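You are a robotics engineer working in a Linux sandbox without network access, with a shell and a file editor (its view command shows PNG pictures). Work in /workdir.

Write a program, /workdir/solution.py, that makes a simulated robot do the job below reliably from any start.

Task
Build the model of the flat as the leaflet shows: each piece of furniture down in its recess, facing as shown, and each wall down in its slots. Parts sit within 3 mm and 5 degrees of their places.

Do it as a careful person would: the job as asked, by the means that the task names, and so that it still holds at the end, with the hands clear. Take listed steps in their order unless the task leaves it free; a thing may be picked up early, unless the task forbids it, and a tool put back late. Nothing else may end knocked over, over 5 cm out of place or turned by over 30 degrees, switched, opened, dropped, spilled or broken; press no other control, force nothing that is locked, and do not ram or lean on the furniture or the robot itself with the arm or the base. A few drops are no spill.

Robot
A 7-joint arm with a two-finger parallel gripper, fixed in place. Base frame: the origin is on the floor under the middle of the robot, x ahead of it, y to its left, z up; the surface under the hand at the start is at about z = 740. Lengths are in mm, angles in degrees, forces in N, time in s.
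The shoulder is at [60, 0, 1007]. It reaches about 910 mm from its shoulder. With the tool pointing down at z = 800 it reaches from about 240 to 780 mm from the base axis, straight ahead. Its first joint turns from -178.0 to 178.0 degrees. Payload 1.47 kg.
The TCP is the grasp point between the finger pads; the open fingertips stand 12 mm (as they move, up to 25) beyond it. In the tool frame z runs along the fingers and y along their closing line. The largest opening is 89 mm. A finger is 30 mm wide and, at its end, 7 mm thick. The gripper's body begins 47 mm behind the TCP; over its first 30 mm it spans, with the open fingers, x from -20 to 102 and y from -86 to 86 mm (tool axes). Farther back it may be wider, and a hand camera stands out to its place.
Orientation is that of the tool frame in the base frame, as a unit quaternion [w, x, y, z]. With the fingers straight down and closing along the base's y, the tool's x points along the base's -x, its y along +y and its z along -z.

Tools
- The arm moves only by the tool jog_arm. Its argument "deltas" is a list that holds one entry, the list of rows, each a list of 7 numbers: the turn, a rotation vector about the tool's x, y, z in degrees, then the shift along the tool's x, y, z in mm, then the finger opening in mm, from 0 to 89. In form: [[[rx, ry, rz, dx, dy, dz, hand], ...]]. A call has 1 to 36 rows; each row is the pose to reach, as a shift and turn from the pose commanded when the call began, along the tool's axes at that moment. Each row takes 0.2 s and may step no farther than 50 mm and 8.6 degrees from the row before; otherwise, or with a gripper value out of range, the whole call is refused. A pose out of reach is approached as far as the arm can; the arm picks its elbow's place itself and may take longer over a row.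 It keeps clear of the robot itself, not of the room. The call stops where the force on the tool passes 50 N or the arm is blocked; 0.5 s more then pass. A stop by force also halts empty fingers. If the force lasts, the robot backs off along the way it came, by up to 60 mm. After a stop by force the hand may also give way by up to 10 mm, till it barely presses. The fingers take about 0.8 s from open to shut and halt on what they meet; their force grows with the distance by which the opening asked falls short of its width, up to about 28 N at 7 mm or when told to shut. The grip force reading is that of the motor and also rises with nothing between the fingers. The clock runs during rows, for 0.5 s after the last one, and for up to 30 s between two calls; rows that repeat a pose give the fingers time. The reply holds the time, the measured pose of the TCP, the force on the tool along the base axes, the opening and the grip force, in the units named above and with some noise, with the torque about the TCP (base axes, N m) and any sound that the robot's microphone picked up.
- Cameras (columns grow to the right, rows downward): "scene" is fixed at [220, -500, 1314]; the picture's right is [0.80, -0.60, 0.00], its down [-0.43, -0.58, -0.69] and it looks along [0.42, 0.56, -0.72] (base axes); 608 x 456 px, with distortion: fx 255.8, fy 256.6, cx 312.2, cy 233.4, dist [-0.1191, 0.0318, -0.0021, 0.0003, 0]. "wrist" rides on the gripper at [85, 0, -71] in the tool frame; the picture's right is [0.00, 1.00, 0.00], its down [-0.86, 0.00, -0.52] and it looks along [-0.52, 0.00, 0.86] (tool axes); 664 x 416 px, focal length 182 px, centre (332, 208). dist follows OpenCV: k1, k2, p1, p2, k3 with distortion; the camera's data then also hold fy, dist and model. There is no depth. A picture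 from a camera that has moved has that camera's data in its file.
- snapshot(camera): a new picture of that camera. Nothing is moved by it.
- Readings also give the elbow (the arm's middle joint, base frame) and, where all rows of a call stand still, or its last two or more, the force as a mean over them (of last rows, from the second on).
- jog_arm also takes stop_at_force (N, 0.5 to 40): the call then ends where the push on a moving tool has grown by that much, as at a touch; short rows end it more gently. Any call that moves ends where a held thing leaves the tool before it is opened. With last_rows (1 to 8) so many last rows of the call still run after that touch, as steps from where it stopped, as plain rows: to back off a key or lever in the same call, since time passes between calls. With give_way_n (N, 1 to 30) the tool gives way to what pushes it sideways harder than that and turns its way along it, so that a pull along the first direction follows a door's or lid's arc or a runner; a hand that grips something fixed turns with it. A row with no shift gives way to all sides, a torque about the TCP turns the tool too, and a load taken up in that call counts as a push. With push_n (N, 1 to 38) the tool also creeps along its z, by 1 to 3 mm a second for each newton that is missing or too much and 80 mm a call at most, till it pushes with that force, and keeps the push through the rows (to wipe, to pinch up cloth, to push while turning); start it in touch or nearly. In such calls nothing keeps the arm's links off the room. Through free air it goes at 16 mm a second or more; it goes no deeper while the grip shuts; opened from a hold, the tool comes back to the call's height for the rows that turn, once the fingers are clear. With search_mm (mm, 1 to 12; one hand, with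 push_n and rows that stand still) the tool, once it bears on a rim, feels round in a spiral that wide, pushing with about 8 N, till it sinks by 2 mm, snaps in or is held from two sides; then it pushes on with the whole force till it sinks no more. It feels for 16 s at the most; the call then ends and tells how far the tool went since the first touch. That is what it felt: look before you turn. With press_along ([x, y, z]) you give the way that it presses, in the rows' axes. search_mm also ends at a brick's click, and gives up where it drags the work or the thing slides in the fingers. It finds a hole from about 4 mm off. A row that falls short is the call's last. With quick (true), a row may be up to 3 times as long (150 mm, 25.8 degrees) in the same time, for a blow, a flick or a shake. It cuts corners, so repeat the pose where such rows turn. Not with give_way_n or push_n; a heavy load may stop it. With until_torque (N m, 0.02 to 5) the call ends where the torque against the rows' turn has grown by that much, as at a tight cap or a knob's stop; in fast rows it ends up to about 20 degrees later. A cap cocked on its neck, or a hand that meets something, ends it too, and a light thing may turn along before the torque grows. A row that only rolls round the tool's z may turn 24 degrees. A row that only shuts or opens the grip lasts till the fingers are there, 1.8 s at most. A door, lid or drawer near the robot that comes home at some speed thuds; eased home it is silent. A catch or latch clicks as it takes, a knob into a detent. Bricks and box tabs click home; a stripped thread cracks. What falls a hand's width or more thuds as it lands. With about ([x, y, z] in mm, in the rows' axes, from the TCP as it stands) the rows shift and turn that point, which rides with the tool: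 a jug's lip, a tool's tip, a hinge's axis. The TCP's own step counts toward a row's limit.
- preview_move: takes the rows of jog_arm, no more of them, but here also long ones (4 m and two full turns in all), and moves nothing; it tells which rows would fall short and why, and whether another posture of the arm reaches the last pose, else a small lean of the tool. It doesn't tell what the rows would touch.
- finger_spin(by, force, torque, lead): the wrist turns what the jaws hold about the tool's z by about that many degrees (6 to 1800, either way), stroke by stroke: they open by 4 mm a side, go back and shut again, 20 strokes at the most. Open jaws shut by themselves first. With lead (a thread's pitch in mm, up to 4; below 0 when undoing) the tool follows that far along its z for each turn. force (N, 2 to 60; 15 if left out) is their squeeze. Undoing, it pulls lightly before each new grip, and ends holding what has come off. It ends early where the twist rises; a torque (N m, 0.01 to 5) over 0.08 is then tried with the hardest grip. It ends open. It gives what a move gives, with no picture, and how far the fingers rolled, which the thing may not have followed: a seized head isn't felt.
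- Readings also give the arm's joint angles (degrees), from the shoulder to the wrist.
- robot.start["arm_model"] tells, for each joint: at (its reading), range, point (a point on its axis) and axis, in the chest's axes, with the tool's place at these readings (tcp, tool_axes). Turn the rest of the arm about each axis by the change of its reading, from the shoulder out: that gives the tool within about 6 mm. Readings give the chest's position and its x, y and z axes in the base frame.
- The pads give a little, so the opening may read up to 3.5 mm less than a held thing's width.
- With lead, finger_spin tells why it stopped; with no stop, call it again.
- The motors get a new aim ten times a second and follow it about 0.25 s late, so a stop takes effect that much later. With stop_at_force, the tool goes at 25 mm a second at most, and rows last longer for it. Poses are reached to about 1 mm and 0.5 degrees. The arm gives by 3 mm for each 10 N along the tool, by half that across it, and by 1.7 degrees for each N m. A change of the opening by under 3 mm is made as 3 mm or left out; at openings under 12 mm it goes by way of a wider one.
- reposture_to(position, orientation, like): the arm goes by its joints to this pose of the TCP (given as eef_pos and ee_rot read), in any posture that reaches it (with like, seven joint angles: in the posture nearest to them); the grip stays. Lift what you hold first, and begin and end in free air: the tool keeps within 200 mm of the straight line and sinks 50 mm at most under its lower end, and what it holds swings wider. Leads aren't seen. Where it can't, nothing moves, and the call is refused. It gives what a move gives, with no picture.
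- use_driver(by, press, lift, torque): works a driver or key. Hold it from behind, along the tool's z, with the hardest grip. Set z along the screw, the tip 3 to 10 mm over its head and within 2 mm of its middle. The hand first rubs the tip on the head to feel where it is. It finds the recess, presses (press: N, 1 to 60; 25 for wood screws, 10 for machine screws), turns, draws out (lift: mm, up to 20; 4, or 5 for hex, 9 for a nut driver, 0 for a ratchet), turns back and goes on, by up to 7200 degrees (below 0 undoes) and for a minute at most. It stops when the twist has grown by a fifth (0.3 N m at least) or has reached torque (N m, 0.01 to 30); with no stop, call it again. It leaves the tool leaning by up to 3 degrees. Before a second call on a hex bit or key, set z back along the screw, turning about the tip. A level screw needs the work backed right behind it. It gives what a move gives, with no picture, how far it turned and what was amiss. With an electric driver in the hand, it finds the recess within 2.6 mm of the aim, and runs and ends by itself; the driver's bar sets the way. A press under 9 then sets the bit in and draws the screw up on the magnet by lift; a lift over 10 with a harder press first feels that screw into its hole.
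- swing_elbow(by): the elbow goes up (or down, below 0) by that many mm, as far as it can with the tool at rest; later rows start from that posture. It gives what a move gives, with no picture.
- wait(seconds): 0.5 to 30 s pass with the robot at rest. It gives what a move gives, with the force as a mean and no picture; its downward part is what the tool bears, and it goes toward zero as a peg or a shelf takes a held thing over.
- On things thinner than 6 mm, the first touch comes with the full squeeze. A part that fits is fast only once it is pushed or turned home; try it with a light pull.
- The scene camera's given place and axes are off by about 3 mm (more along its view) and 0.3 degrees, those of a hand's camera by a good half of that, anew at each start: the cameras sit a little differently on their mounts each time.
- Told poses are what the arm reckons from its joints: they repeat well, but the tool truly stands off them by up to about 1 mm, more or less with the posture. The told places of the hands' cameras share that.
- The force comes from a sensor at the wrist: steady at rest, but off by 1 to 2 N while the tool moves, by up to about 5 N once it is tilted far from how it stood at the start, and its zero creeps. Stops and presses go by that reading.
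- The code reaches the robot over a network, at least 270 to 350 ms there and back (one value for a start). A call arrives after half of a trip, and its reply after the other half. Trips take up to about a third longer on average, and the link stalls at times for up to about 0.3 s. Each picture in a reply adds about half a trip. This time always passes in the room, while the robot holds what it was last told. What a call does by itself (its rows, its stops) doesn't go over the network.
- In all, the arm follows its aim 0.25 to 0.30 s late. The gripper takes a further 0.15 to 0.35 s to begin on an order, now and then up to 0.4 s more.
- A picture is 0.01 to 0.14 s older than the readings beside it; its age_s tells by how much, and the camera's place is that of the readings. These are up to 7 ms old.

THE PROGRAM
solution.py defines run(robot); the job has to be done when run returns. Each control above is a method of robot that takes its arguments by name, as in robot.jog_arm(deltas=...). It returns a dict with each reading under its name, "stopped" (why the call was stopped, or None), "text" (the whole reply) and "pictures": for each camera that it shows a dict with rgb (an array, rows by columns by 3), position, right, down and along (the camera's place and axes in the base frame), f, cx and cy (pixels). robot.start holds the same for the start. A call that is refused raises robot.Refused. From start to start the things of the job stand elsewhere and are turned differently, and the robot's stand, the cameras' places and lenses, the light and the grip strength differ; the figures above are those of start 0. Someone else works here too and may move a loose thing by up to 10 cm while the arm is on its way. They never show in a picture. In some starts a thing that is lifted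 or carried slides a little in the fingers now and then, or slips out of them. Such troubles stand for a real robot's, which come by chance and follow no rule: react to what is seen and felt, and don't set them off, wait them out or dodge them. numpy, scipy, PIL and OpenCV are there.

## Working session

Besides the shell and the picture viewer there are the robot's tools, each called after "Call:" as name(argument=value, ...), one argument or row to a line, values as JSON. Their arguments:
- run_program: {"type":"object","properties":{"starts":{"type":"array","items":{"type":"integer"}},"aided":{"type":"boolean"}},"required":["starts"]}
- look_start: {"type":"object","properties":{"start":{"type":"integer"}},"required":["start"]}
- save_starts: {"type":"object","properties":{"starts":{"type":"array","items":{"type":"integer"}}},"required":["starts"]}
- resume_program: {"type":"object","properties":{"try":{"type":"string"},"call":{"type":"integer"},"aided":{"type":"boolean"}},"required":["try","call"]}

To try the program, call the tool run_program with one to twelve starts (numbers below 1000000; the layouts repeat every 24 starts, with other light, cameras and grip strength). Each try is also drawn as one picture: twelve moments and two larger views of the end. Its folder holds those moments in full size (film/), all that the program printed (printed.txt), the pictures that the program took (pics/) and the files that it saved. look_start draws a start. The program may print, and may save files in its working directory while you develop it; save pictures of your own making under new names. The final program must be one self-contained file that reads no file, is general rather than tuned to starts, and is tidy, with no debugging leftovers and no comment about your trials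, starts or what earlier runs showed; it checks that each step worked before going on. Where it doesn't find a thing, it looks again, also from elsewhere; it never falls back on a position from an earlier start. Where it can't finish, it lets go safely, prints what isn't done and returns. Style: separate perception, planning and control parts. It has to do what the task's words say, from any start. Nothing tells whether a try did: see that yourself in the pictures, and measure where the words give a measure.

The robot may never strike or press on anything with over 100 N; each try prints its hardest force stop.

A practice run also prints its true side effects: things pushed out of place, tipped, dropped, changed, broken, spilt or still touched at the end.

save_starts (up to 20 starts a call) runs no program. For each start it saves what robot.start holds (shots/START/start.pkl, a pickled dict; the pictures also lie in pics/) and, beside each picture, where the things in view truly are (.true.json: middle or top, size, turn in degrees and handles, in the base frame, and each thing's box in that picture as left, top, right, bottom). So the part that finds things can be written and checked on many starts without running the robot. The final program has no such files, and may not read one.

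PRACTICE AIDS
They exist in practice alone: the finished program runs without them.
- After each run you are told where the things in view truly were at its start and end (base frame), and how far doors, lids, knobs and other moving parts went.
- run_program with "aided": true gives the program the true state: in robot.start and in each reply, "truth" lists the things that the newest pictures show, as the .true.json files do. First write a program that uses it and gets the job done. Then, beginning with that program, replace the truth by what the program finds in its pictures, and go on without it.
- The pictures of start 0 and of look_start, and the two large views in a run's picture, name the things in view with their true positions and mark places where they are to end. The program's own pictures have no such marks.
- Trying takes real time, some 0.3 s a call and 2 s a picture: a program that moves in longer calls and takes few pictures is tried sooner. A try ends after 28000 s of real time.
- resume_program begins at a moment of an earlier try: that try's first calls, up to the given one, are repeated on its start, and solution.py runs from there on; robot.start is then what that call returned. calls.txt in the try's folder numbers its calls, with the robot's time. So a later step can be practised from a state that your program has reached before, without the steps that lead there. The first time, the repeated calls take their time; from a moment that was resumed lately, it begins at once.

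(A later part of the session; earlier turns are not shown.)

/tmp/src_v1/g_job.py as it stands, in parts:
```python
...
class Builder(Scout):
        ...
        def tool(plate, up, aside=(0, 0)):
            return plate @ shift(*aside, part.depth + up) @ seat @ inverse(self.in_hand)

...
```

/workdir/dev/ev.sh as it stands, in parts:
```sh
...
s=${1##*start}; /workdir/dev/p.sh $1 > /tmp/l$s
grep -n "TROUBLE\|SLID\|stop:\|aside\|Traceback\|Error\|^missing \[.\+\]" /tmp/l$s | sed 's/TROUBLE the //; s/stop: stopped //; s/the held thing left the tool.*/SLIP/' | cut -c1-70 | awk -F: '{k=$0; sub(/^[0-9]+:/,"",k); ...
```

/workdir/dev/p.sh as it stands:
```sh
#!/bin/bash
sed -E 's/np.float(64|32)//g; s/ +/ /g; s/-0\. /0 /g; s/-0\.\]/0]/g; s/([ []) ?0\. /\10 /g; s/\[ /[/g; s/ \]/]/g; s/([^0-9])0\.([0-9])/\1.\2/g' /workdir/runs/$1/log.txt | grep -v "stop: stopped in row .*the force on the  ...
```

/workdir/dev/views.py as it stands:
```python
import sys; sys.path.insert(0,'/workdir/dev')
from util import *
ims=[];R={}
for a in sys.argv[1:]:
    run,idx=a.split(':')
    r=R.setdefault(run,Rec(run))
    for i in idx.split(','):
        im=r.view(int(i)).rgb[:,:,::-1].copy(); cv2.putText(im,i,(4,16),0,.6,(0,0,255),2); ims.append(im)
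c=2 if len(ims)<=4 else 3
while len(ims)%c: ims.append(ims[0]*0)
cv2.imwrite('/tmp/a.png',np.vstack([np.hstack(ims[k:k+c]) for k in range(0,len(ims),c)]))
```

Call:
run_program(
  starts=[2,4],
  aided=true,
)

```text
start 2: the simulator could not run this start; take another

start 4: the program ran to its end; ended at 4450 s after 1636 calls; force stops 0; side effects: none; picture: runs/025_start4/film.png
truly, at the start (base frame, mm): model sofa middle [453.0, 158.0, 757.0], turned -9.0 degrees; model coffee table middle [599.0, 37.0, 751.0], turned -144.0 degrees; model tv unit middle [337.0, 205.0, 765.0], turned 149.0 degrees; model bed middle [608.0, 168.0, 760.0], turned -25.0 degrees; model bathtub middle [695.0, 11.0, 754.0], turned -156.0 degrees; model washstand middle [660.0, 413.0, 760.0], turned 159.0 degrees; model desk middle [482.0, 50.0, 765.0], turned 146.0 degrees; model kitchen island middle [515.0, 223.0, 761.0], turned 119.0 degrees; model kitchen counter middle [607.0, 318.0, 761.0], turned -92.0 degrees; model larder middle [730.0, 134.0, 783.0], turned -21.0 degrees; model wardrobe middle [537.0, 83.0, 781.0], turned -165.0 degrees; model long inner wall middle [201.0, 640.0, 798.0], turned 42.0 degrees; model short inner wall middle [228.0, 610.0, 798.0], turned 42.0 degrees; model entrance wall middle [147.0, 700.0, 798.0], turned 42.0 degrees; model side wall middle [174.0, 670.0, 798.0], turned 42.0 degrees; model back wall middle [94.0, 759.0, 798.0], turned 42.0 degrees
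truly, at the end (base frame, mm): model sofa middle [416.0, 208.0, 774.0], turned -61.0 degrees; model coffee table middle [515.0, 222.0, 752.0], turned 74.0 degrees; model tv unit middle [267.0, 365.0, 792.0], turned 89.0 degrees; model bed middle [506.0, 403.0, 781.0], turned -45.0 degrees; model bathtub middle [400.0, 287.0, 775.0], turned -135.0 degrees; model washstand middle [335.0, 321.0, 781.0], turned 135.0 degrees; model desk middle [492.0, 475.0, 779.0], turned -45.0 degrees; model kitchen island middle [321.0, 540.0, 782.0], turned 135.0 degrees; model kitchen counter middle [380.0, 570.0, 782.0], turned -45.0 degrees; model larder middle [455.0, 449.0, 792.0], turned -168.0 degrees; model wardrobe middle [482.0, 176.0, 752.0], turned 147.0 degrees; model long inner wall middle [201.0, 640.0, 798.0], turned 42.0 degrees; model short inner wall middle [228.0, 610.0, 798.0], turned 42.0 degrees; model entrance wall middle [147.0, 700.0, 798.0], turned 42.0 degrees; model side wall middle [174.0, 670.0, 798.0], turned 42.0 degrees; model back wall middle [94.0, 759.0, 798.0], turned 42.0 degrees
Not in place: tv unit, coffee table, sofa, desk, wardrobe, larder, long inner wall, short inner wall, side wall, entrance wall, balcony wall, back wall
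```

```bash
cd /workdir; ls runs | tail -3; dev/p.sh 025_start4 > /tmp/l4; grep -n "TROUBLE\|DROP\|fallen\|found again\| move\|stop:\|Error" /tmp/l4 | sed 's/TROUBLE the //' | cut -c1-135 | head -120
```

```text
024_start5
025_start2
025_start4
24: move kitchen counter seat .3
37: DROP kitchen counter .91 [-55.5 100.95 29.82]
38:TROUBLE dropped on purpose
43: fallen 38 [(.94, (.95), 1, 399.0, 548.0, 767.0), (.77, (.72), 0, 399.0, 548.0, 767.0), (.36, (.58), 3, 404.0, 468.0, 767.0)]
47: fallen 38 [(.83, (.96), 0, 398.0, 548.0, 767.0), (.7, (.75), 0, 399.0, 548.0, 767.0), (.28, (.49), 3, 361.0, 526.0, 766.0)]
48: found again kitchen counter [-.1 -.02 -48.28 398.47 548.07 767.14]
49: move kitchen counter seat .3
76: move kitchen island seat .3
89: DROP kitchen island .99 [-101.55 38.88 29.51]
90:TROUBLE dropped on purpose
95: fallen 71 [(.94, (.93), 4, 322.0, 537.0, 764.0), (.77, (.77), 4, 322.0, 537.0, 764.0), (.6, (.41), 2, 250.0, 608.0, 794.0)]
99: fallen 48 [(.91, (.95), 5, 323.0, 537.0, 764.0), (.73, (.8), 5, 323.0, 537.0, 764.0), (.22, (.63), 4, 367.0, 489.0, 767.0)]
100: found again kitchen island [-5.35 2.34 134.57 322.76 536.55 764.15]
101: move kitchen island aside 2.0
117:sofa has been moved
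129: found again sofa [0 0 -9.43 452.79 157.28 739.78]
130: move kitchen island seat .5
156: move tv unit seat .6
169: DROP tv unit .58 [-19.35 -121.72 29.85]
170:TROUBLE dropped on purpose
175: fallen 73 [(.94, (.91), 1, 267.0, 365.0, 768.0), (.53, (.95), 176, 235.0, 465.0, 819.0), (.52, (.96), 176, 235.0, 465.0, 819.0)]
179: fallen 50 [(.33, (.66), 176, 237.0, 423.0, 817.0), (.29, (.65), 5, 235.0, 413.0, 766.0), (.28, (.67), 178, 238.0, 422.0, 817.0)]
180: fallen 117 [(.46, (.79), 22, 274.0, 364.0, 771.0), (.41, (.66), 41, 286.0, 364.0, 770.0), (.37, (.7), 42, 281.0, 364.0, 773.0)]
181: fallen 111 [(.38, (.68), 28, 278.0, 372.0, 779.0), (.41, (.62), 153, 240.0, 423.0, 827.0), (.38, (.63), 31, 268.0, 370.0, 778.0)]
190: fallen 81 [(.69, (.84), 172, 517.0, 623.0, 820.0), (.69, (.84), 174, 517.0, 623.0, 819.0), (.55, (.77), 172, 137.0, 599.0, 852.0)]
191: fallen 200 [(.7, (.91), 142, 622.0, 520.0, 826.0), (.68, (.88), 140, 608.0, 533.0, 833.0), (.66, (.89), 158, 605.0, 536.0, 833.0)]
192: fallen 207 [(.57, (.88), 149, 605.0, 537.0, 837.0), (.57, (.86), 151, 606.0, 537.0, 833.0), (.52, (.86), 152, 627.0, 515.0, 829.0)
196: fallen 52 [(.47, (.69), 88, 609.0, 553.0, 830.0), (.45, (.71), 175, 604.0, 556.0, 842.0), (.48, (.65), 178, 649.0, 513.0, 846.0)]
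197: fallen 164 [(.59, (.75), 133, 616.0, 546.0, 853.0), (.55, (.7), 153, 601.0, 557.0, 828.0), (.56, (.69), 153, 603.0, 556.0, 826.0)]
198: fallen 180 [(.58, (.65), 154, 626.0, 533.0, 825.0), (.58, (.63), 154, 626.0, 533.0, 825.0), (.51, (.72), 150, 565.0, 596.0, 854.0)
199: found again tv unit [-135.82 64.72 60.86 615.77 546.07 853.29]
200: move tv unit aside 14.1
203:tv unit isn't where it was
208: fallen 47 [(.61, (.63), 7, 678.0, 467.0, 766.0), (.53, (.7), 11, 622.0, 530.0, 788.0), (.45, (.77), 93, 419.0, 516.0, 773.0)]
209: fallen 169 [(.66, (.8), 140, 424.0, 563.0, 839.0), (.62, (.79), 104, 419.0, 516.0, 782.0), (.51, (.85), 90, 435.0, 498.0, 803.0)]
210: fallen 171 [(.56, (.77), 155, 519.0, 634.0, 793.0), (.57, (.76), 152, 517.0, 631.0, 797.0), (.59, (.71), 43, 412.0, 551.0, 818.0)]
214: fallen 64 [(.46, (.77), 81, 409.0, 518.0, 769.0), (.38, (.76), 90, 407.0, 518.0, 775.0), (.4, (.64), 176, 383.0, 543.0, 844.0)]
215: fallen 178 [(.34, (.79), 114, 355.0, 503.0, 847.0), (.34, (.8), 155, 356.0, 511.0, 828.0), (.41, (.64), 84, 415.0, 512.0, 782.0)]
216: fallen 198 [(.41, (.67), 120, 335.0, 544.0, 847.0), (.37, (.71), 57, 406.0, 500.0, 797.0), (.38, (.68), 150, 382.0, 540.0, 854.0)]
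225: fallen 78 [(.62, (.74), 174, 136.0, 602.0, 858.0), (.53, (.84), 2, 269.0, 365.0, 767.0), (.57, (.73), 93, 119.0, 608.0, 832.0)]
226: fallen 185 [(.51, (.78), 156, 129.0, 594.0, 856.0), (.48, (.77), 154, 645.0, 500.0, 799.0), (.46, (.77), 14, 275.0, 364.0, 768.0)]
227: fallen 167 [(.49, (.8), 154, 620.0, 527.0, 803.0), (.55, (.69), 147, 497.0, 689.0, 821.0), (.47, (.8), 152, 620.0, 529.0, 801.0)]
231: fallen 33 [(.49, (.65), 175, 140.0, 735.0, 846.0), (.45, (.68), 95, 159.0, 752.0, 804.0), (.46, (.65), 92, 169.0, 728.0, 829.0)]
232: fallen 118 [(.5, (.57), 155, 142.0, 740.0, 840.0), (.44, (.54), 154, 142.0, 740.0, 840.0), (.42, (.56), 63, 159.0, 719.0, 825.0)]
233: fallen 114 [(.42, (.57), 122, 256.0, 564.0, 854.0), (.53, (.42), 54, 289.0, 597.0, 820.0), (.41, (.53), 151, 144.0, 729.0, 852.0)]
242: fallen 76 [(.52, (.77), 2, 643.0, 501.0, 764.0), (.53, (.74), 92, 119.0, 569.0, 801.0), (.55, (.67), 173, 878.0, 509.0, 848.0)]
243: fallen 148 [(.48, (.94), 91, 891.0, 555.0, 814.0), (.48, (.82), 152, 624.0, 524.0, 797.0), (.44, (.88), 99, 875.0, 540.0, 829.0)]
244: fallen 149 [(.58, (.74), 147, 839.0, 474.0, 804.0), (.44, (.72), 120, 860.0, 521.0, 842.0), (.45, (.7), 35, 876.0, 543.0, 812.0)]
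248: fallen 29 [(.53, (.92), 173, 957.0, 525.0, 795.0), (.46, (.95), 173, 987.0, 498.0, 793.0), (.44, (.91), 179, 949.0, 520.0, 807.0)]
249: fallen 35 [(.37, (.97), 99, 860.0, 570.0, 803.0), (.36, (.75), 105, 852.0, 541.0, 846.0), (.31, (.77), 78, 876.0, 531.0, 836.0)]
250: fallen 43 [(.67, (.7), 167, 887.0, 526.0, 855.0), (.64, (.66), 167, 886.0, 526.0, 856.0), (.53, (.75), 151, 864.0, 553.0, 851.0)]
251: found again tv unit [-161.1 63.91 -.83 957.12 524.97 795.29]
252:tv unit can't be reached
255:tv unit can't be reached
258:tv unit can't be reached
261:tv unit can't be reached
264:tv unit can't be reached
267:tv unit can't be reached
270:tv unit can't be reached
273:tv unit can't be reached
276:tv unit can't be reached
279:tv unit can't be reached
282: move coffee table seat .6
294: DROP coffee table .42 [232.09 -98.82 29.59]
295:TROUBLE dropped on purpose
300: fallen 71 [(.85, (.44), 172, 511.0, 217.0, 761.0), (.82, (.44), 172, 511.0, 217.0, 762.0), (.37, (.65), 4, 409.0, 421.0, 769.0)]
301: fallen 156 [(.72, (.36), 140, 590.0, 133.0, 793.0), (.4, (.55), 24, 377.0, 384.0, 775.0), (.42, (.52), 70, 624.0, 193.0, 787.0)]
302: fallen 134 [(.47, (.44), 35, 596.0, 166.0, 783.0), (.45, (.44), 34, 597.0, 165.0, 783.0), (.54, (.37), 123, 577.0, 140.0, 795.0)]
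306: fallen 78 [(.57, (.43), 89, 515.0, 229.0, 750.0), (.52, (.43), 92, 515.0, 229.0, 750.0), (.49, (.39), 91, 509.0, 206.0, 751.0)]
307: fallen 156 [(.39, (.48), 92, 597.0, 153.0, 787.0), (.33, (.48), 93, 596.0, 149.0, 786.0), (.33, (.47), 92, 596.0, 152.0, 788.0)]
308: fallen 136 [(.47, (.29), 122, 600.0, 201.0, 799.0), (.47, (.27), 121, 488.0, 100.0, 766.0), (.4, (.31), 138, 493.0, 328.0, 796.0)]
317: fallen 70 [(.82, (.55), 178, 511.0, 217.0, 763.0), (.81, (.55), 178, 511.0, 217.0, 763.0), (.84, (.45), 89, 535.0, 641.0, 810.0)]
318: fallen 151 [(.76, (.49), 91, 519.0, 623.0, 824.0), (.81, (.46), 89, 535.0, 641.0, 814.0), (.77, (.46), 89, 536.0, 639.0, 814.0)]
319: fallen 166 [(.52, (.76), 61, 524.0, 635.0, 785.0), (.55, (.71), 56, 529.0, 633.0, 785.0), (.57, (.63), 61, 512.0, 655.0, 786.0)]
323: fallen 74 [(.49, (.42), 94, 522.0, 220.0, 751.0), (.48, (.43), 92, 514.0, 229.0, 750.0), (.47, (.42), 92, 499.0, 214.0, 751.0)]
324: fallen 158 [(.36, (.48), 91, 598.0, 154.0, 786.0), (.31, (.48), 92, 598.0, 154.0, 786.0), (.45, (.32), 137, 601.0, 182.0, 792.0)]
325: fallen 130 [(.6, (.26), 147, 493.0, 330.0, 793.0), (.44, (.31), 143, 491.0, 332.0, 793.0), (.39, (.34), 141, 586.0, 162.0, 795.0)]
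334: fallen 74 [(.76, (.57), 178, 511.0, 217.0, 763.0), (.76, (.57), 178, 511.0, 217.0, 763.0), (.55, (.63), 9, 288.0, 699.0, 794.0)]
335: fallen 215 [(.59, (.58), 22, 292.0, 695.0, 796.0), (.58, (.57), 20, 291.0, 696.0, 795.0), (.65, (.46), 113, 229.0, 644.0, 818.0)]
336: fallen 207 [(.7, (.45), 145, 235.0, 630.0, 824.0), (.61, (.46), 117, 225.0, 645.0, 821.0), (.5, (.54), 63, 546.0, 621.0, 781.0)]
340: fallen 72 [(.53, (.42), 92, 514.0, 229.0, 750.0), (.49, (.42), 92, 503.0, 226.0, 750.0), (.44, (.47), 91, 608.0, 178.0, 778.0)]
341: fallen 158 [(.36, (.47), 90, 597.0, 154.0, 786.0), (.34, (.47), 89, 597.0, 153.0, 787.0), (.33, (.47), 90, 597.0, 153.0, 786.0)]
342: fallen 124 [(.52, (.31), 110, 479.0, 319.0, 794.0), (.5, (.31), 110, 480.0, 319.0, 794.0), (.45, (.3), 110, 480.0, 318.0, 795.0)]
343:coffee table isn't to be found
348: fallen 55 [(.87, (.55), 170, 510.0, 217.0, 763.0), (.87, (.54), 170, 510.0, 217.0, 763.0), (.48, (.53), 86, 506.0, 207.0, 751.0)]
349: fallen 153 [(.49, (.45), 86, 589.0, 158.0, 781.0), (.49, (.45), 86, 589.0, 158.0, 781.0), (.59, (.36), 108, 456.0, 339.0, 788.0)]
350: fallen 129 [(.28, (.71), 60, 422.0, 440.0, 783.0), (.67, (.29), 119, 519.0, 382.0, 798.0), (.27, (.69), 65, 419.0, 435.0, 785.0)]
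354: fallen 78 [(.58, (.4), 89, 522.0, 222.0, 751.0), (.51, (.42), 91, 522.0, 221.0, 750.0), (.49, (.41), 89, 522.0, 221.0, 751.0)]
355: fallen 132 [(.6, (.32), 141, 478.0, 341.0, 793.0), (.38, (.48), 91, 597.0, 153.0, 786.0), (.36, (.48), 90, 598.0, 154.0, 786.0)]
356: fallen 135 [(.41, (.31), 138, 492.0, 328.0, 797.0), (.44, (.27), 114, 481.0, 316.0, 797.0), (.38, (.3), 138, 493.0, 330.0, 796.0)]
365: fallen 63 [(.8, (.59), 177, 511.0, 217.0, 763.0), (.79, (.59), 177, 510.0, 217.0, 763.0), (.8, (.45), 89, 534.0, 642.0, 808.0)]
366: fallen 149 [(.81, (.45), 89, 536.0, 640.0, 814.0), (.77, (.45), 89, 535.0, 640.0, 814.0), (.73, (.46), 66, 533.0, 629.0, 804.0)]
367: fallen 150 [(.6, (.62), 62, 514.0, 652.0, 787.0), (.59, (.61), 62, 514.0, 652.0, 786.0), (.58, (.61), 62, 515.0, 652.0, 787.0)]
371: fallen 78 [(.58, (.43), 92, 521.0, 223.0, 751.0), (.57, (.42), 90, 522.0, 220.0, 750.0), (.54, (.42), 92, 522.0, 221.0, 751.0)]
372: fallen 144 [(.34, (.46), 92, 595.0, 150.0, 788.0), (.32, (.47), 92, 596.0, 150.0, 787.0), (.33, (.44), 99, 598.0, 158.0, 789.0)]
373: fallen 127 [(.47, (.3), 110, 480.0, 318.0, 795.0), (.41, (.3), 143, 491.0, 331.0, 793.0), (.39, (.31), 138, 492.0, 332.0, 794.0)]
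382: fallen 77 [(.77, (.6), 178, 511.0, 217.0, 763.0), (.74, (.61), 178, 511.0, 217.0, 763.0), (.47, (.52), 1, 598.0, 546.0, 793.0)]
383: fallen 204 [(.51, (.59), 20, 515.0, 636.0, 800.0), (.49, (.58), 20, 514.0, 636.0, 800.0), (.48, (.57), 32, 527.0, 631.0, 799.0)]
384: fallen 199 [(.7, (.43), 115, 216.0, 635.0, 820.0), (.73, (.4), 145, 247.0, 640.0, 826.0), (.53, (.56), 61, 493.0, 674.0, 787.0)]
388: fallen 78 [(.54, (.43), 92, 514.0, 229.0, 750.0), (.56, (.41), 90, 522.0, 221.0, 751.0), (.49, (.41), 88, 500.0, 214.0, 751.0)]
389: fallen 168 [(.51, (.32), 137, 490.0, 330.0, 793.0), (.35, (.46), 92, 597.0, 154.0, 787.0), (.31, (.48), 91, 597.0, 154.0, 786.0)]
390: fallen 129 [(.45, (.35), 151, 590.0, 156.0, 794.0), (.41, (.34), 150, 590.0, 156.0, 794.0), (.39, (.35), 154, 590.0, 156.0, 795.0)
391:coffee table isn't to be found
396: fallen 61 [(.88, (.53), 170, 510.0, 217.0, 763.0), (.85, (.54), 171, 510.0, 217.0, 763.0), (.58, (.54), 87, 505.0, 207.0, 750.0)]
397: fallen 157 [(.68, (.36), 108, 456.0, 339.0, 788.0), (.53, (.44), 87, 590.0, 158.0, 780.0), (.65, (.35), 106, 456.0, 338.0, 790.0)]
398: fallen 130 [(.54, (.33), 119, 603.0, 179.0, 796.0), (.26, (.69), 64, 418.0, 434.0, 785.0), (.5, (.34), 117, 605.0, 179.0, 794.0)]
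402: fallen 78 [(.47, (.44), 92, 514.0, 229.0, 750.0), (.48, (.43), 91, 499.0, 214.0, 751.0), (.47, (.44), 92, 515.0, 228.0, 750.0)]
403: fallen 163 [(.43, (.44), 98, 598.0, 158.0, 789.0), (.52, (.35), 87, 577.0, 159.0, 785.0), (.37, (.48), 92, 597.0, 153.0, 787.0)]
404: fallen 137 [(.56, (.3), 109, 480.0, 318.0, 795.0), (.53, (.3), 109, 480.0, 319.0, 794.0), (.44, (.29), 113, 480.0, 319.0, 795.0)]
413: fallen 75 [(.8, (.58), 177, 511.0, 217.0, 763.0), (.8, (.58), 177, 511.0, 217.0, 763.0), (.78, (.45), 89, 534.0, 641.0, 809.0)]
414: fallen 178 [(.65, (.54), 25, 546.0, 603.0, 798.0), (.61, (.55), 25, 546.0, 603.0, 799.0), (.62, (.53), 50, 587.0, 560.0, 804.0)]
415: fallen 148 [(.58, (.61), 61, 514.0, 651.0, 787.0), (.58, (.59), 59, 512.0, 653.0, 784.0), (.56, (.59), 59, 513.0, 652.0, 784.0)]
419: fallen 76 [(.54, (.43), 90, 522.0, 221.0, 750.0), (.47, (.47), 87, 608.0, 176.0, 777.0), (.51, (.43), 176, 504.0, 212.0, 762.0)]
420: fallen 160 [(.36, (.47), 92, 596.0, 153.0, 788.0), (.36, (.47), 93, 596.0, 152.0, 788.0), (.36, (.47), 91, 596.0, 153.0, 788.0)]
421: fallen 136 [(.44, (.33), 142, 585.0, 160.0, 795.0), (.42, (.33), 141, 586.0, 161.0, 795.0), (.39, (.32), 138, 492.0, 327.0, 796.0)
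430: fallen 76 [(.77, (.6), 178, 511.0, 217.0, 763.0), (.76, (.6), 178, 511.0, 217.0, 763.0), (.55, (.51), 6, 261.0, 629.0, 766.0)]
431: fallen 225 [(.68, (.39), 157, 250.0, 643.0, 822.0), (.49, (.51), 44, 644.0, 521.0, 803.0), (.48, (.49), 45, 644.0, 521.0, 805.0)]
432: fallen 198 [(.72, (.44), 118, 216.0, 635.0, 822.0), (.71, (.43), 117, 214.0, 634.0, 823.0), (.52, (.55), 61, 547.0, 620.0, 782.0)]
436: fallen 78 [(.5, (.45), 92, 515.0, 229.0, 750.0), (.51, (.45), 91, 514.0, 229.0, 750.0), (.52, (.41), 93, 518.0, 208.0, 751.0)]
437: fallen 162 [(.47, (.36), 91, 578.0, 165.0, 788.0), (.52, (.32), 142, 477.0, 342.0, 792.0), (.41, (.4), 65, 594.0, 178.0, 781.0)]
```

View /workdir/runs/025_start4/film.png

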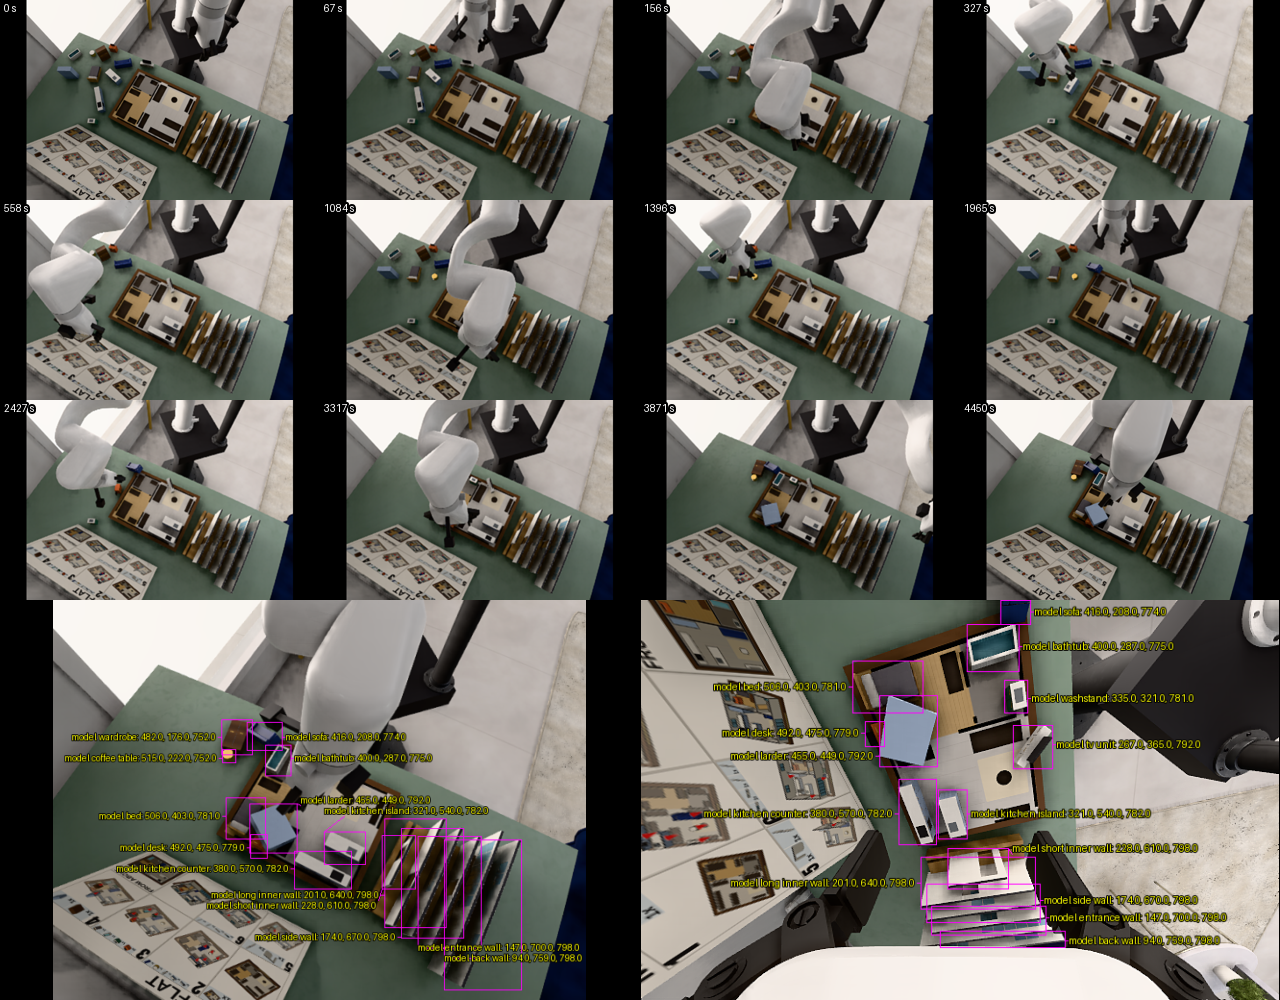

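```bash
cd /workdir; cat > dev/ev2.sh <<'P'
#!/bin/bash
s=${1##*start}; /workdir/dev/p.sh $1 > /tmp/l$s
grep -n "TROUBLE\|DROP\|found again\| move\|stop:\|Error" /tmp/l$s | grep -v "on purpose" | sed 's/TROUBLE the //; s/the held thing left the tool.*/SLIP/; s/found again/found/' | sed -E 's/([0-9])\.[0-9]+/\1/g' | cut -c1-60 | awk -F: '{k=$0; sub(/^[0-9]+:/,"",k); if(k==p){n++}else{if(n)printf "(x%d) ",n+1; n=0; printf "| %s ",$0}; p=k} END{if(n)printf "(x%d)",n+1; print ""}'
P
chmod +x dev/ev2.sh; dev/ev2.sh 025_start4 | cut -c900-5000; grep "@call" /tmp/l4 | tail -1; ls runs/025_start2; sed -n '171,178p;296,305p' /tmp/l4 | cut -c1-40 | tr '\n' ';'
```

```text
3) | 567: move desk seat 3 | 580: DROP desk .49 [210 -46 29] | 591: found desk [-85 -57 -85 502 274 758] | 592: move desk aside 6 | 611: move desk seat 2 | 640: move washstand seat 1 | 652: DROP washstand .88 [78 -70. 30] | 653: stop: stopped in row 3: SLIP | 654:part slipped out of the fingers | 664: found washstand [0 -.01 138 373 330 767] | 668: move washstand seat .3 | 695: move bathtub seat .5 | 707: DROP bathtub .55 [311 -76 29] | 720: found bathtub [0 0 33 539 152 739] | 721: move bathtub seat 3 | 746: move bed seat .9 | 759: DROP bed .44 [254 21 50] | 770: found bed [0 0. -27 569 262 739] | 771: move bed seat .9 | 803: move wardrobe seat .3 | 815: DROP wardrobe .59 [221 -65 50] | 826: found wardrobe [87 -25 -25 498 211 751] | 827: move wardrobe aside 3 | 830:hand met something over the wardrobe | 833: move wardrobe aside 3 | 836:hand met something over the wardrobe | 839: move wardrobe aside 3 | 842:hand met something over the wardrobe | 845: move wardrobe aside 3 | 848:hand met something over the wardrobe | 851: move wardrobe aside 3 | 854:hand met something over the wardrobe | 857: move wardrobe aside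 3 | 860:hand met something over the wardrobe | 863: move wardrobe aside 3 | 866:hand met something over the wardrobe | 869: move wardrobe aside 3 | 872:hand met something over the wardrobe | 875: move wardrobe aside 3 | 878:hand met something over the wardrobe | 881: move wardrobe aside 3 | 884:hand met something over the wardrobe | 887: move wardrobe aside 3 | 890:hand met something over the wardrobe | 899: move larder seat .3 | 911: DROP larder .8 [107 71 69] | 948:larder isn't to be found (x3) | 1069:desk isn't to be found | 1070:tv unit can't be reached (x12) | 1133:desk isn't to be found (x2) | 1166: move wardrobe aside 7 | 1171:hand met something at the wardrobe | 1174: move wardrobe aside 7 | 1179:hand met something at the wardrobe | 1182: move wardrobe aside 7 | 1187:hand met something at the wardrobe | 1190: move wardrobe aside 7 | 1195:hand met something at the wardrobe | 1198: move wardrobe aside 7 | 1203:hand met something at the wardrobe | 1206: move wardrobe aside 7 | 1211:hand met something at the wardrobe | 1214: move wardrobe aside 7 | 1219:hand met something at the wardrobe | 1222: move wardrobe aside 7 | 1227:hand met something at the wardrobe | 1230: move wardrobe aside 7 | 1235:hand met something at the wardrobe | 1238: move wardrobe aside 7 | 1243:hand met something at the wardrobe | 1246: move wardrobe aside 7 | 1251:hand met something at the wardrobe | 1254: move wardrobe aside 7 | 1259:hand met something at the wardrobe 
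 @call 1620 cpu 14261 wall 17895
log.txt
pics
printed.txt
solution.py
tv unit; @call 206 cpu 68 wall 461; view 58; view 59; fallen 73 [(.94, (.91), 1, 267.0, 365.0; view 60; view 61; view 62;coffee table; @call 354 cpu 2131 wall 2913; view 106; view 107; fallen 71 [(.85, (.44), 172, 511.0, 217; fallen 156 [(.72, (.36), 140, 590.0, 13; fallen 134 [(.47, (.44), 35, 596.0, 166; view 108; view 109; view 110;
```

```bash
cd /workdir; ls -la runs/025_start4 | head -12; dev/ev2.sh 025_start2 | cut -c1-2500; tail -3 /tmp/l2 | cut -c1-150; grep "@call" /tmp/l2 | tail -1; ls runs/025_start2/pics | wc -l; sed -n '440,566p' /tmp/l4 | grep -v "view\|fallen" | cut -c1-90 | head -30
```

```text
total 19380
drwxr-xr-x  4 agent agent     4096 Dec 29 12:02 .
drwxr-xr-x 50 agent agent     4096 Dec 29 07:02 ..
-rw-r--r--  1 agent agent    36780 Jan  1  1970 calls.txt
drwxr-xr-x  2 agent agent     4096 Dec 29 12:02 film
-rw-r--r--  1 agent agent  1642497 Jan  1  1970 film.png
-rw-r--r--  1 agent agent    65662 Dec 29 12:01 log.txt
drwxr-xr-x  2 agent agent    36864 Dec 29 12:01 pics
-rw-r--r--  1 agent agent      152 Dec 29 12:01 printed.txt
-rw-r--r--  1 agent agent 17904220 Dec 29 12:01 rec.pkl
-rw-r--r--  1 agent agent   119175 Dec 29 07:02 solution.py
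| 24: move kitchen counter seat .3 | 37: DROP kitchen counter .89 [-34 93 29] | 46:kitchen counter met something on its way down | 55: move kitchen counter seat .3 | 81: move kitchen island seat 3 | 94: DROP kitchen island .87 [-65 60 60] | 105: found kitchen island [.18 -.2 133 361 458 768.] | 106: move kitchen island seat 2 | 132: move tv unit seat .6 | 145: DROP tv unit .8 [-32 -72 29] | 160: found tv unit [-68 -164 4 308 456 819] | 161: move tv unit aside 16 | 164:tv unit isn't where it was | 192: found tv unit [-98 -44 33 172 508 806] | 193:tv unit can't be reached (x10) | 223: move coffee table seat 2 | 235: DROP coffee table .96 [-46 -57 38] | 284:coffee table isn't to be found | 298: found coffee table [-12 -156 -21 210 547 796] | 299:coffee table can't be reached (x10) | 329: move sofa seat .6 
sofa
 @call 341 cpu 4084 wall 4933
 move sofa seat .6
 @call 341 cpu 4084 wall 4933
210
sofa
 @call 591 cpu 3325 wall 4703
 move sofa seat .6
 sight [0 0. .94 -.32 .36 -.03] .92 .84
 sight [0 0. -.27 .37 .19 -.06] .83 .83
 ways .85 .64
 grip 34.0 of 34.0 [-1.1 .12 1.96] tilt .11 [0 0 33.8]
 hold ref 183
 TRUTH-est in tool axes [-.09 .12 -.86] yaw -.1 tilt 0 est .0 h 34.0
 hold 171 of 183
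 TRUTH-est in tool axes [.78 -.21 -1.05] yaw -.0 tilt 0 est .0 h 34.0
 DROP sofa .38 [163.33 -111.39 29.52]
TROUBLE dropped on purpose
sofa
 @call 610 cpu 3327 wall 4764
TROUBLE the sofa isn't to be found
sofa
 @call 663 cpu 4664 wall 6216
TROUBLE the sofa isn't to be found
sofa
 @call 734 cpu 6151 wall 7889
TROUBLE the sofa isn't to be found
desk
 @call 796 cpu 7654 wall 9560
```

```bash
cd /workdir; grep -n -A8 "DROP" /tmp/l4 | grep "DROP\|@call\|view" | sed 's/^[0-9]*[-:]//' | cut -c1-22 | tr '\n' ';'; python3 dev/views.py 025_start4:58,60,61,62,108,109
```

```text
 DROP kitchen counter ; @call 67 cpu 36 wall ; view 18; view 19; view 20; view 21; DROP kitchen island .; @call 121 cpu 50 wall; view 34; view 35; view 36; view 37; DROP tv unit .58 [-19; @call 206 cpu 68 wall; view 58; view 59; view 60; view 61; DROP coffee table .42; @call 354 cpu 2131 wa; view 106; view 107; DROP sofa .38 [163.33; @call 610 cpu 3327 wa; view 191; view 192; DROP desk .49 [210.02; @call 814 cpu 7655 wa; view 258; view 259; view 260; view 261; DROP washstand .88 [7; @call 889 cpu 7669 wa; view 280; view 281; view 282; DROP bathtub .55 [311; @call 948 cpu 7679 wa; view 297; view 298; DROP bed .44 [254.99 ; @call 1003 cpu 7780 w; view 313; view 314; view 315; view 316; DROP wardrobe .59 [22; @call 1060 cpu 7802 w; view 331; view 332; view 333; view 334; DROP larder .8 [107.2; @call 1162 cpu 7823 w; view 353; view 354;
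```

View /tmp/a.png

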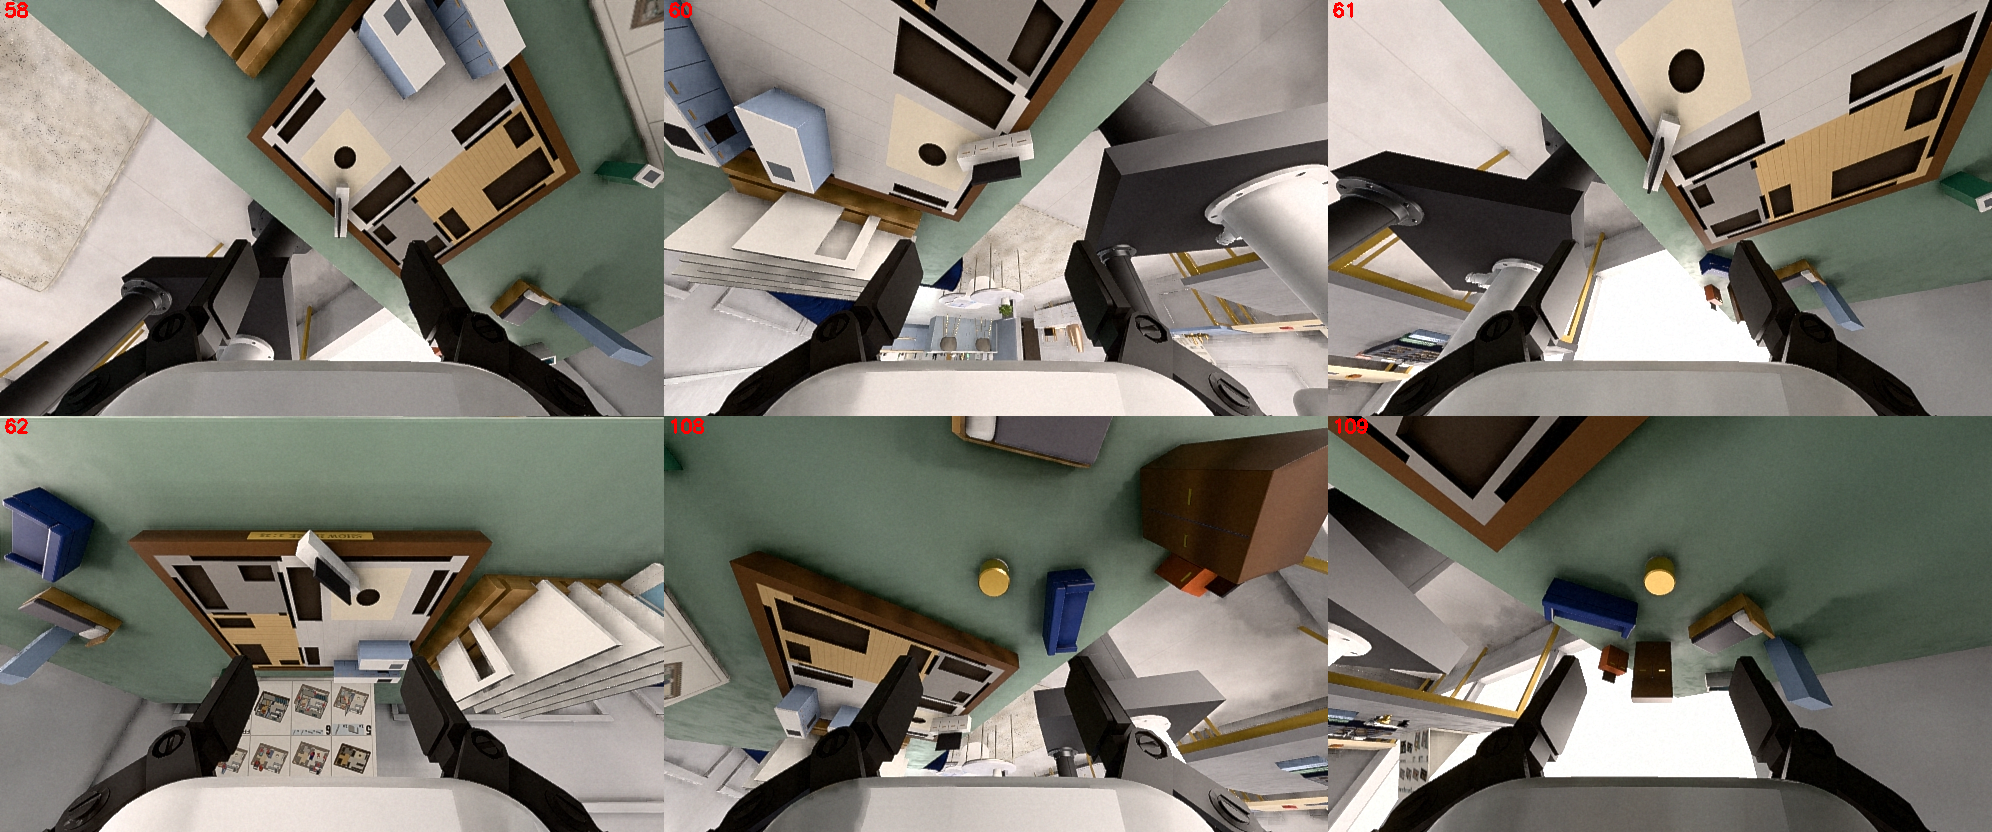

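```bash
cd /workdir; python3 dev/views.py 025_start4:191,192,353,354; grep -A6 "@call 610\|@call 1162" /tmp/l4 | grep fallen | cut -c1-150
```

```text
 fallen 45 [(.51, (.37), 84, 409.0, 232.0, 779.0), (.5, (.36), 91, 384.0, 212.0, 785.0), (.47, (.37), 168, 399.0, 220.0, 799.0)]
 fallen 146 [(.48, (.44), 95, 390.0, 204.0, 777.0), (.48, (.41), 43, 398.0, 221.0, 769.0), (.5, (.38), 160, 401.0, 217.0, 791.0)]
 fallen 121 [(.46, (.32), 155, 396.0, 224.0, 808.0), (.35, (.39), 124, 411.0, 215.0, 792.0), (.34, (.39), 60, 386.0, 224.0, 782.0)]
 fallen 66 [(.3, (.66), 1, 499.0, 418.0, 795.0), (.3, (.66), 1, 499.0, 418.0, 795.0), (.38, (.43), 92, 471.0, 350.0, 804.0)]
 fallen 166 [(.47, (.88), 86, 476.0, 493.0, 821.0), (.46, (.88), 94, 475.0, 407.0, 827.0), (.46, (.88), 87, 476.0, 493.0, 821.0)]
 fallen 172 [(.35, (.88), 65, 482.0, 407.0, 793.0), (.35, (.88), 65, 482.0, 407.0, 793.0), (.34, (.83), 118, 516.0, 427.0, 830.0)]
```

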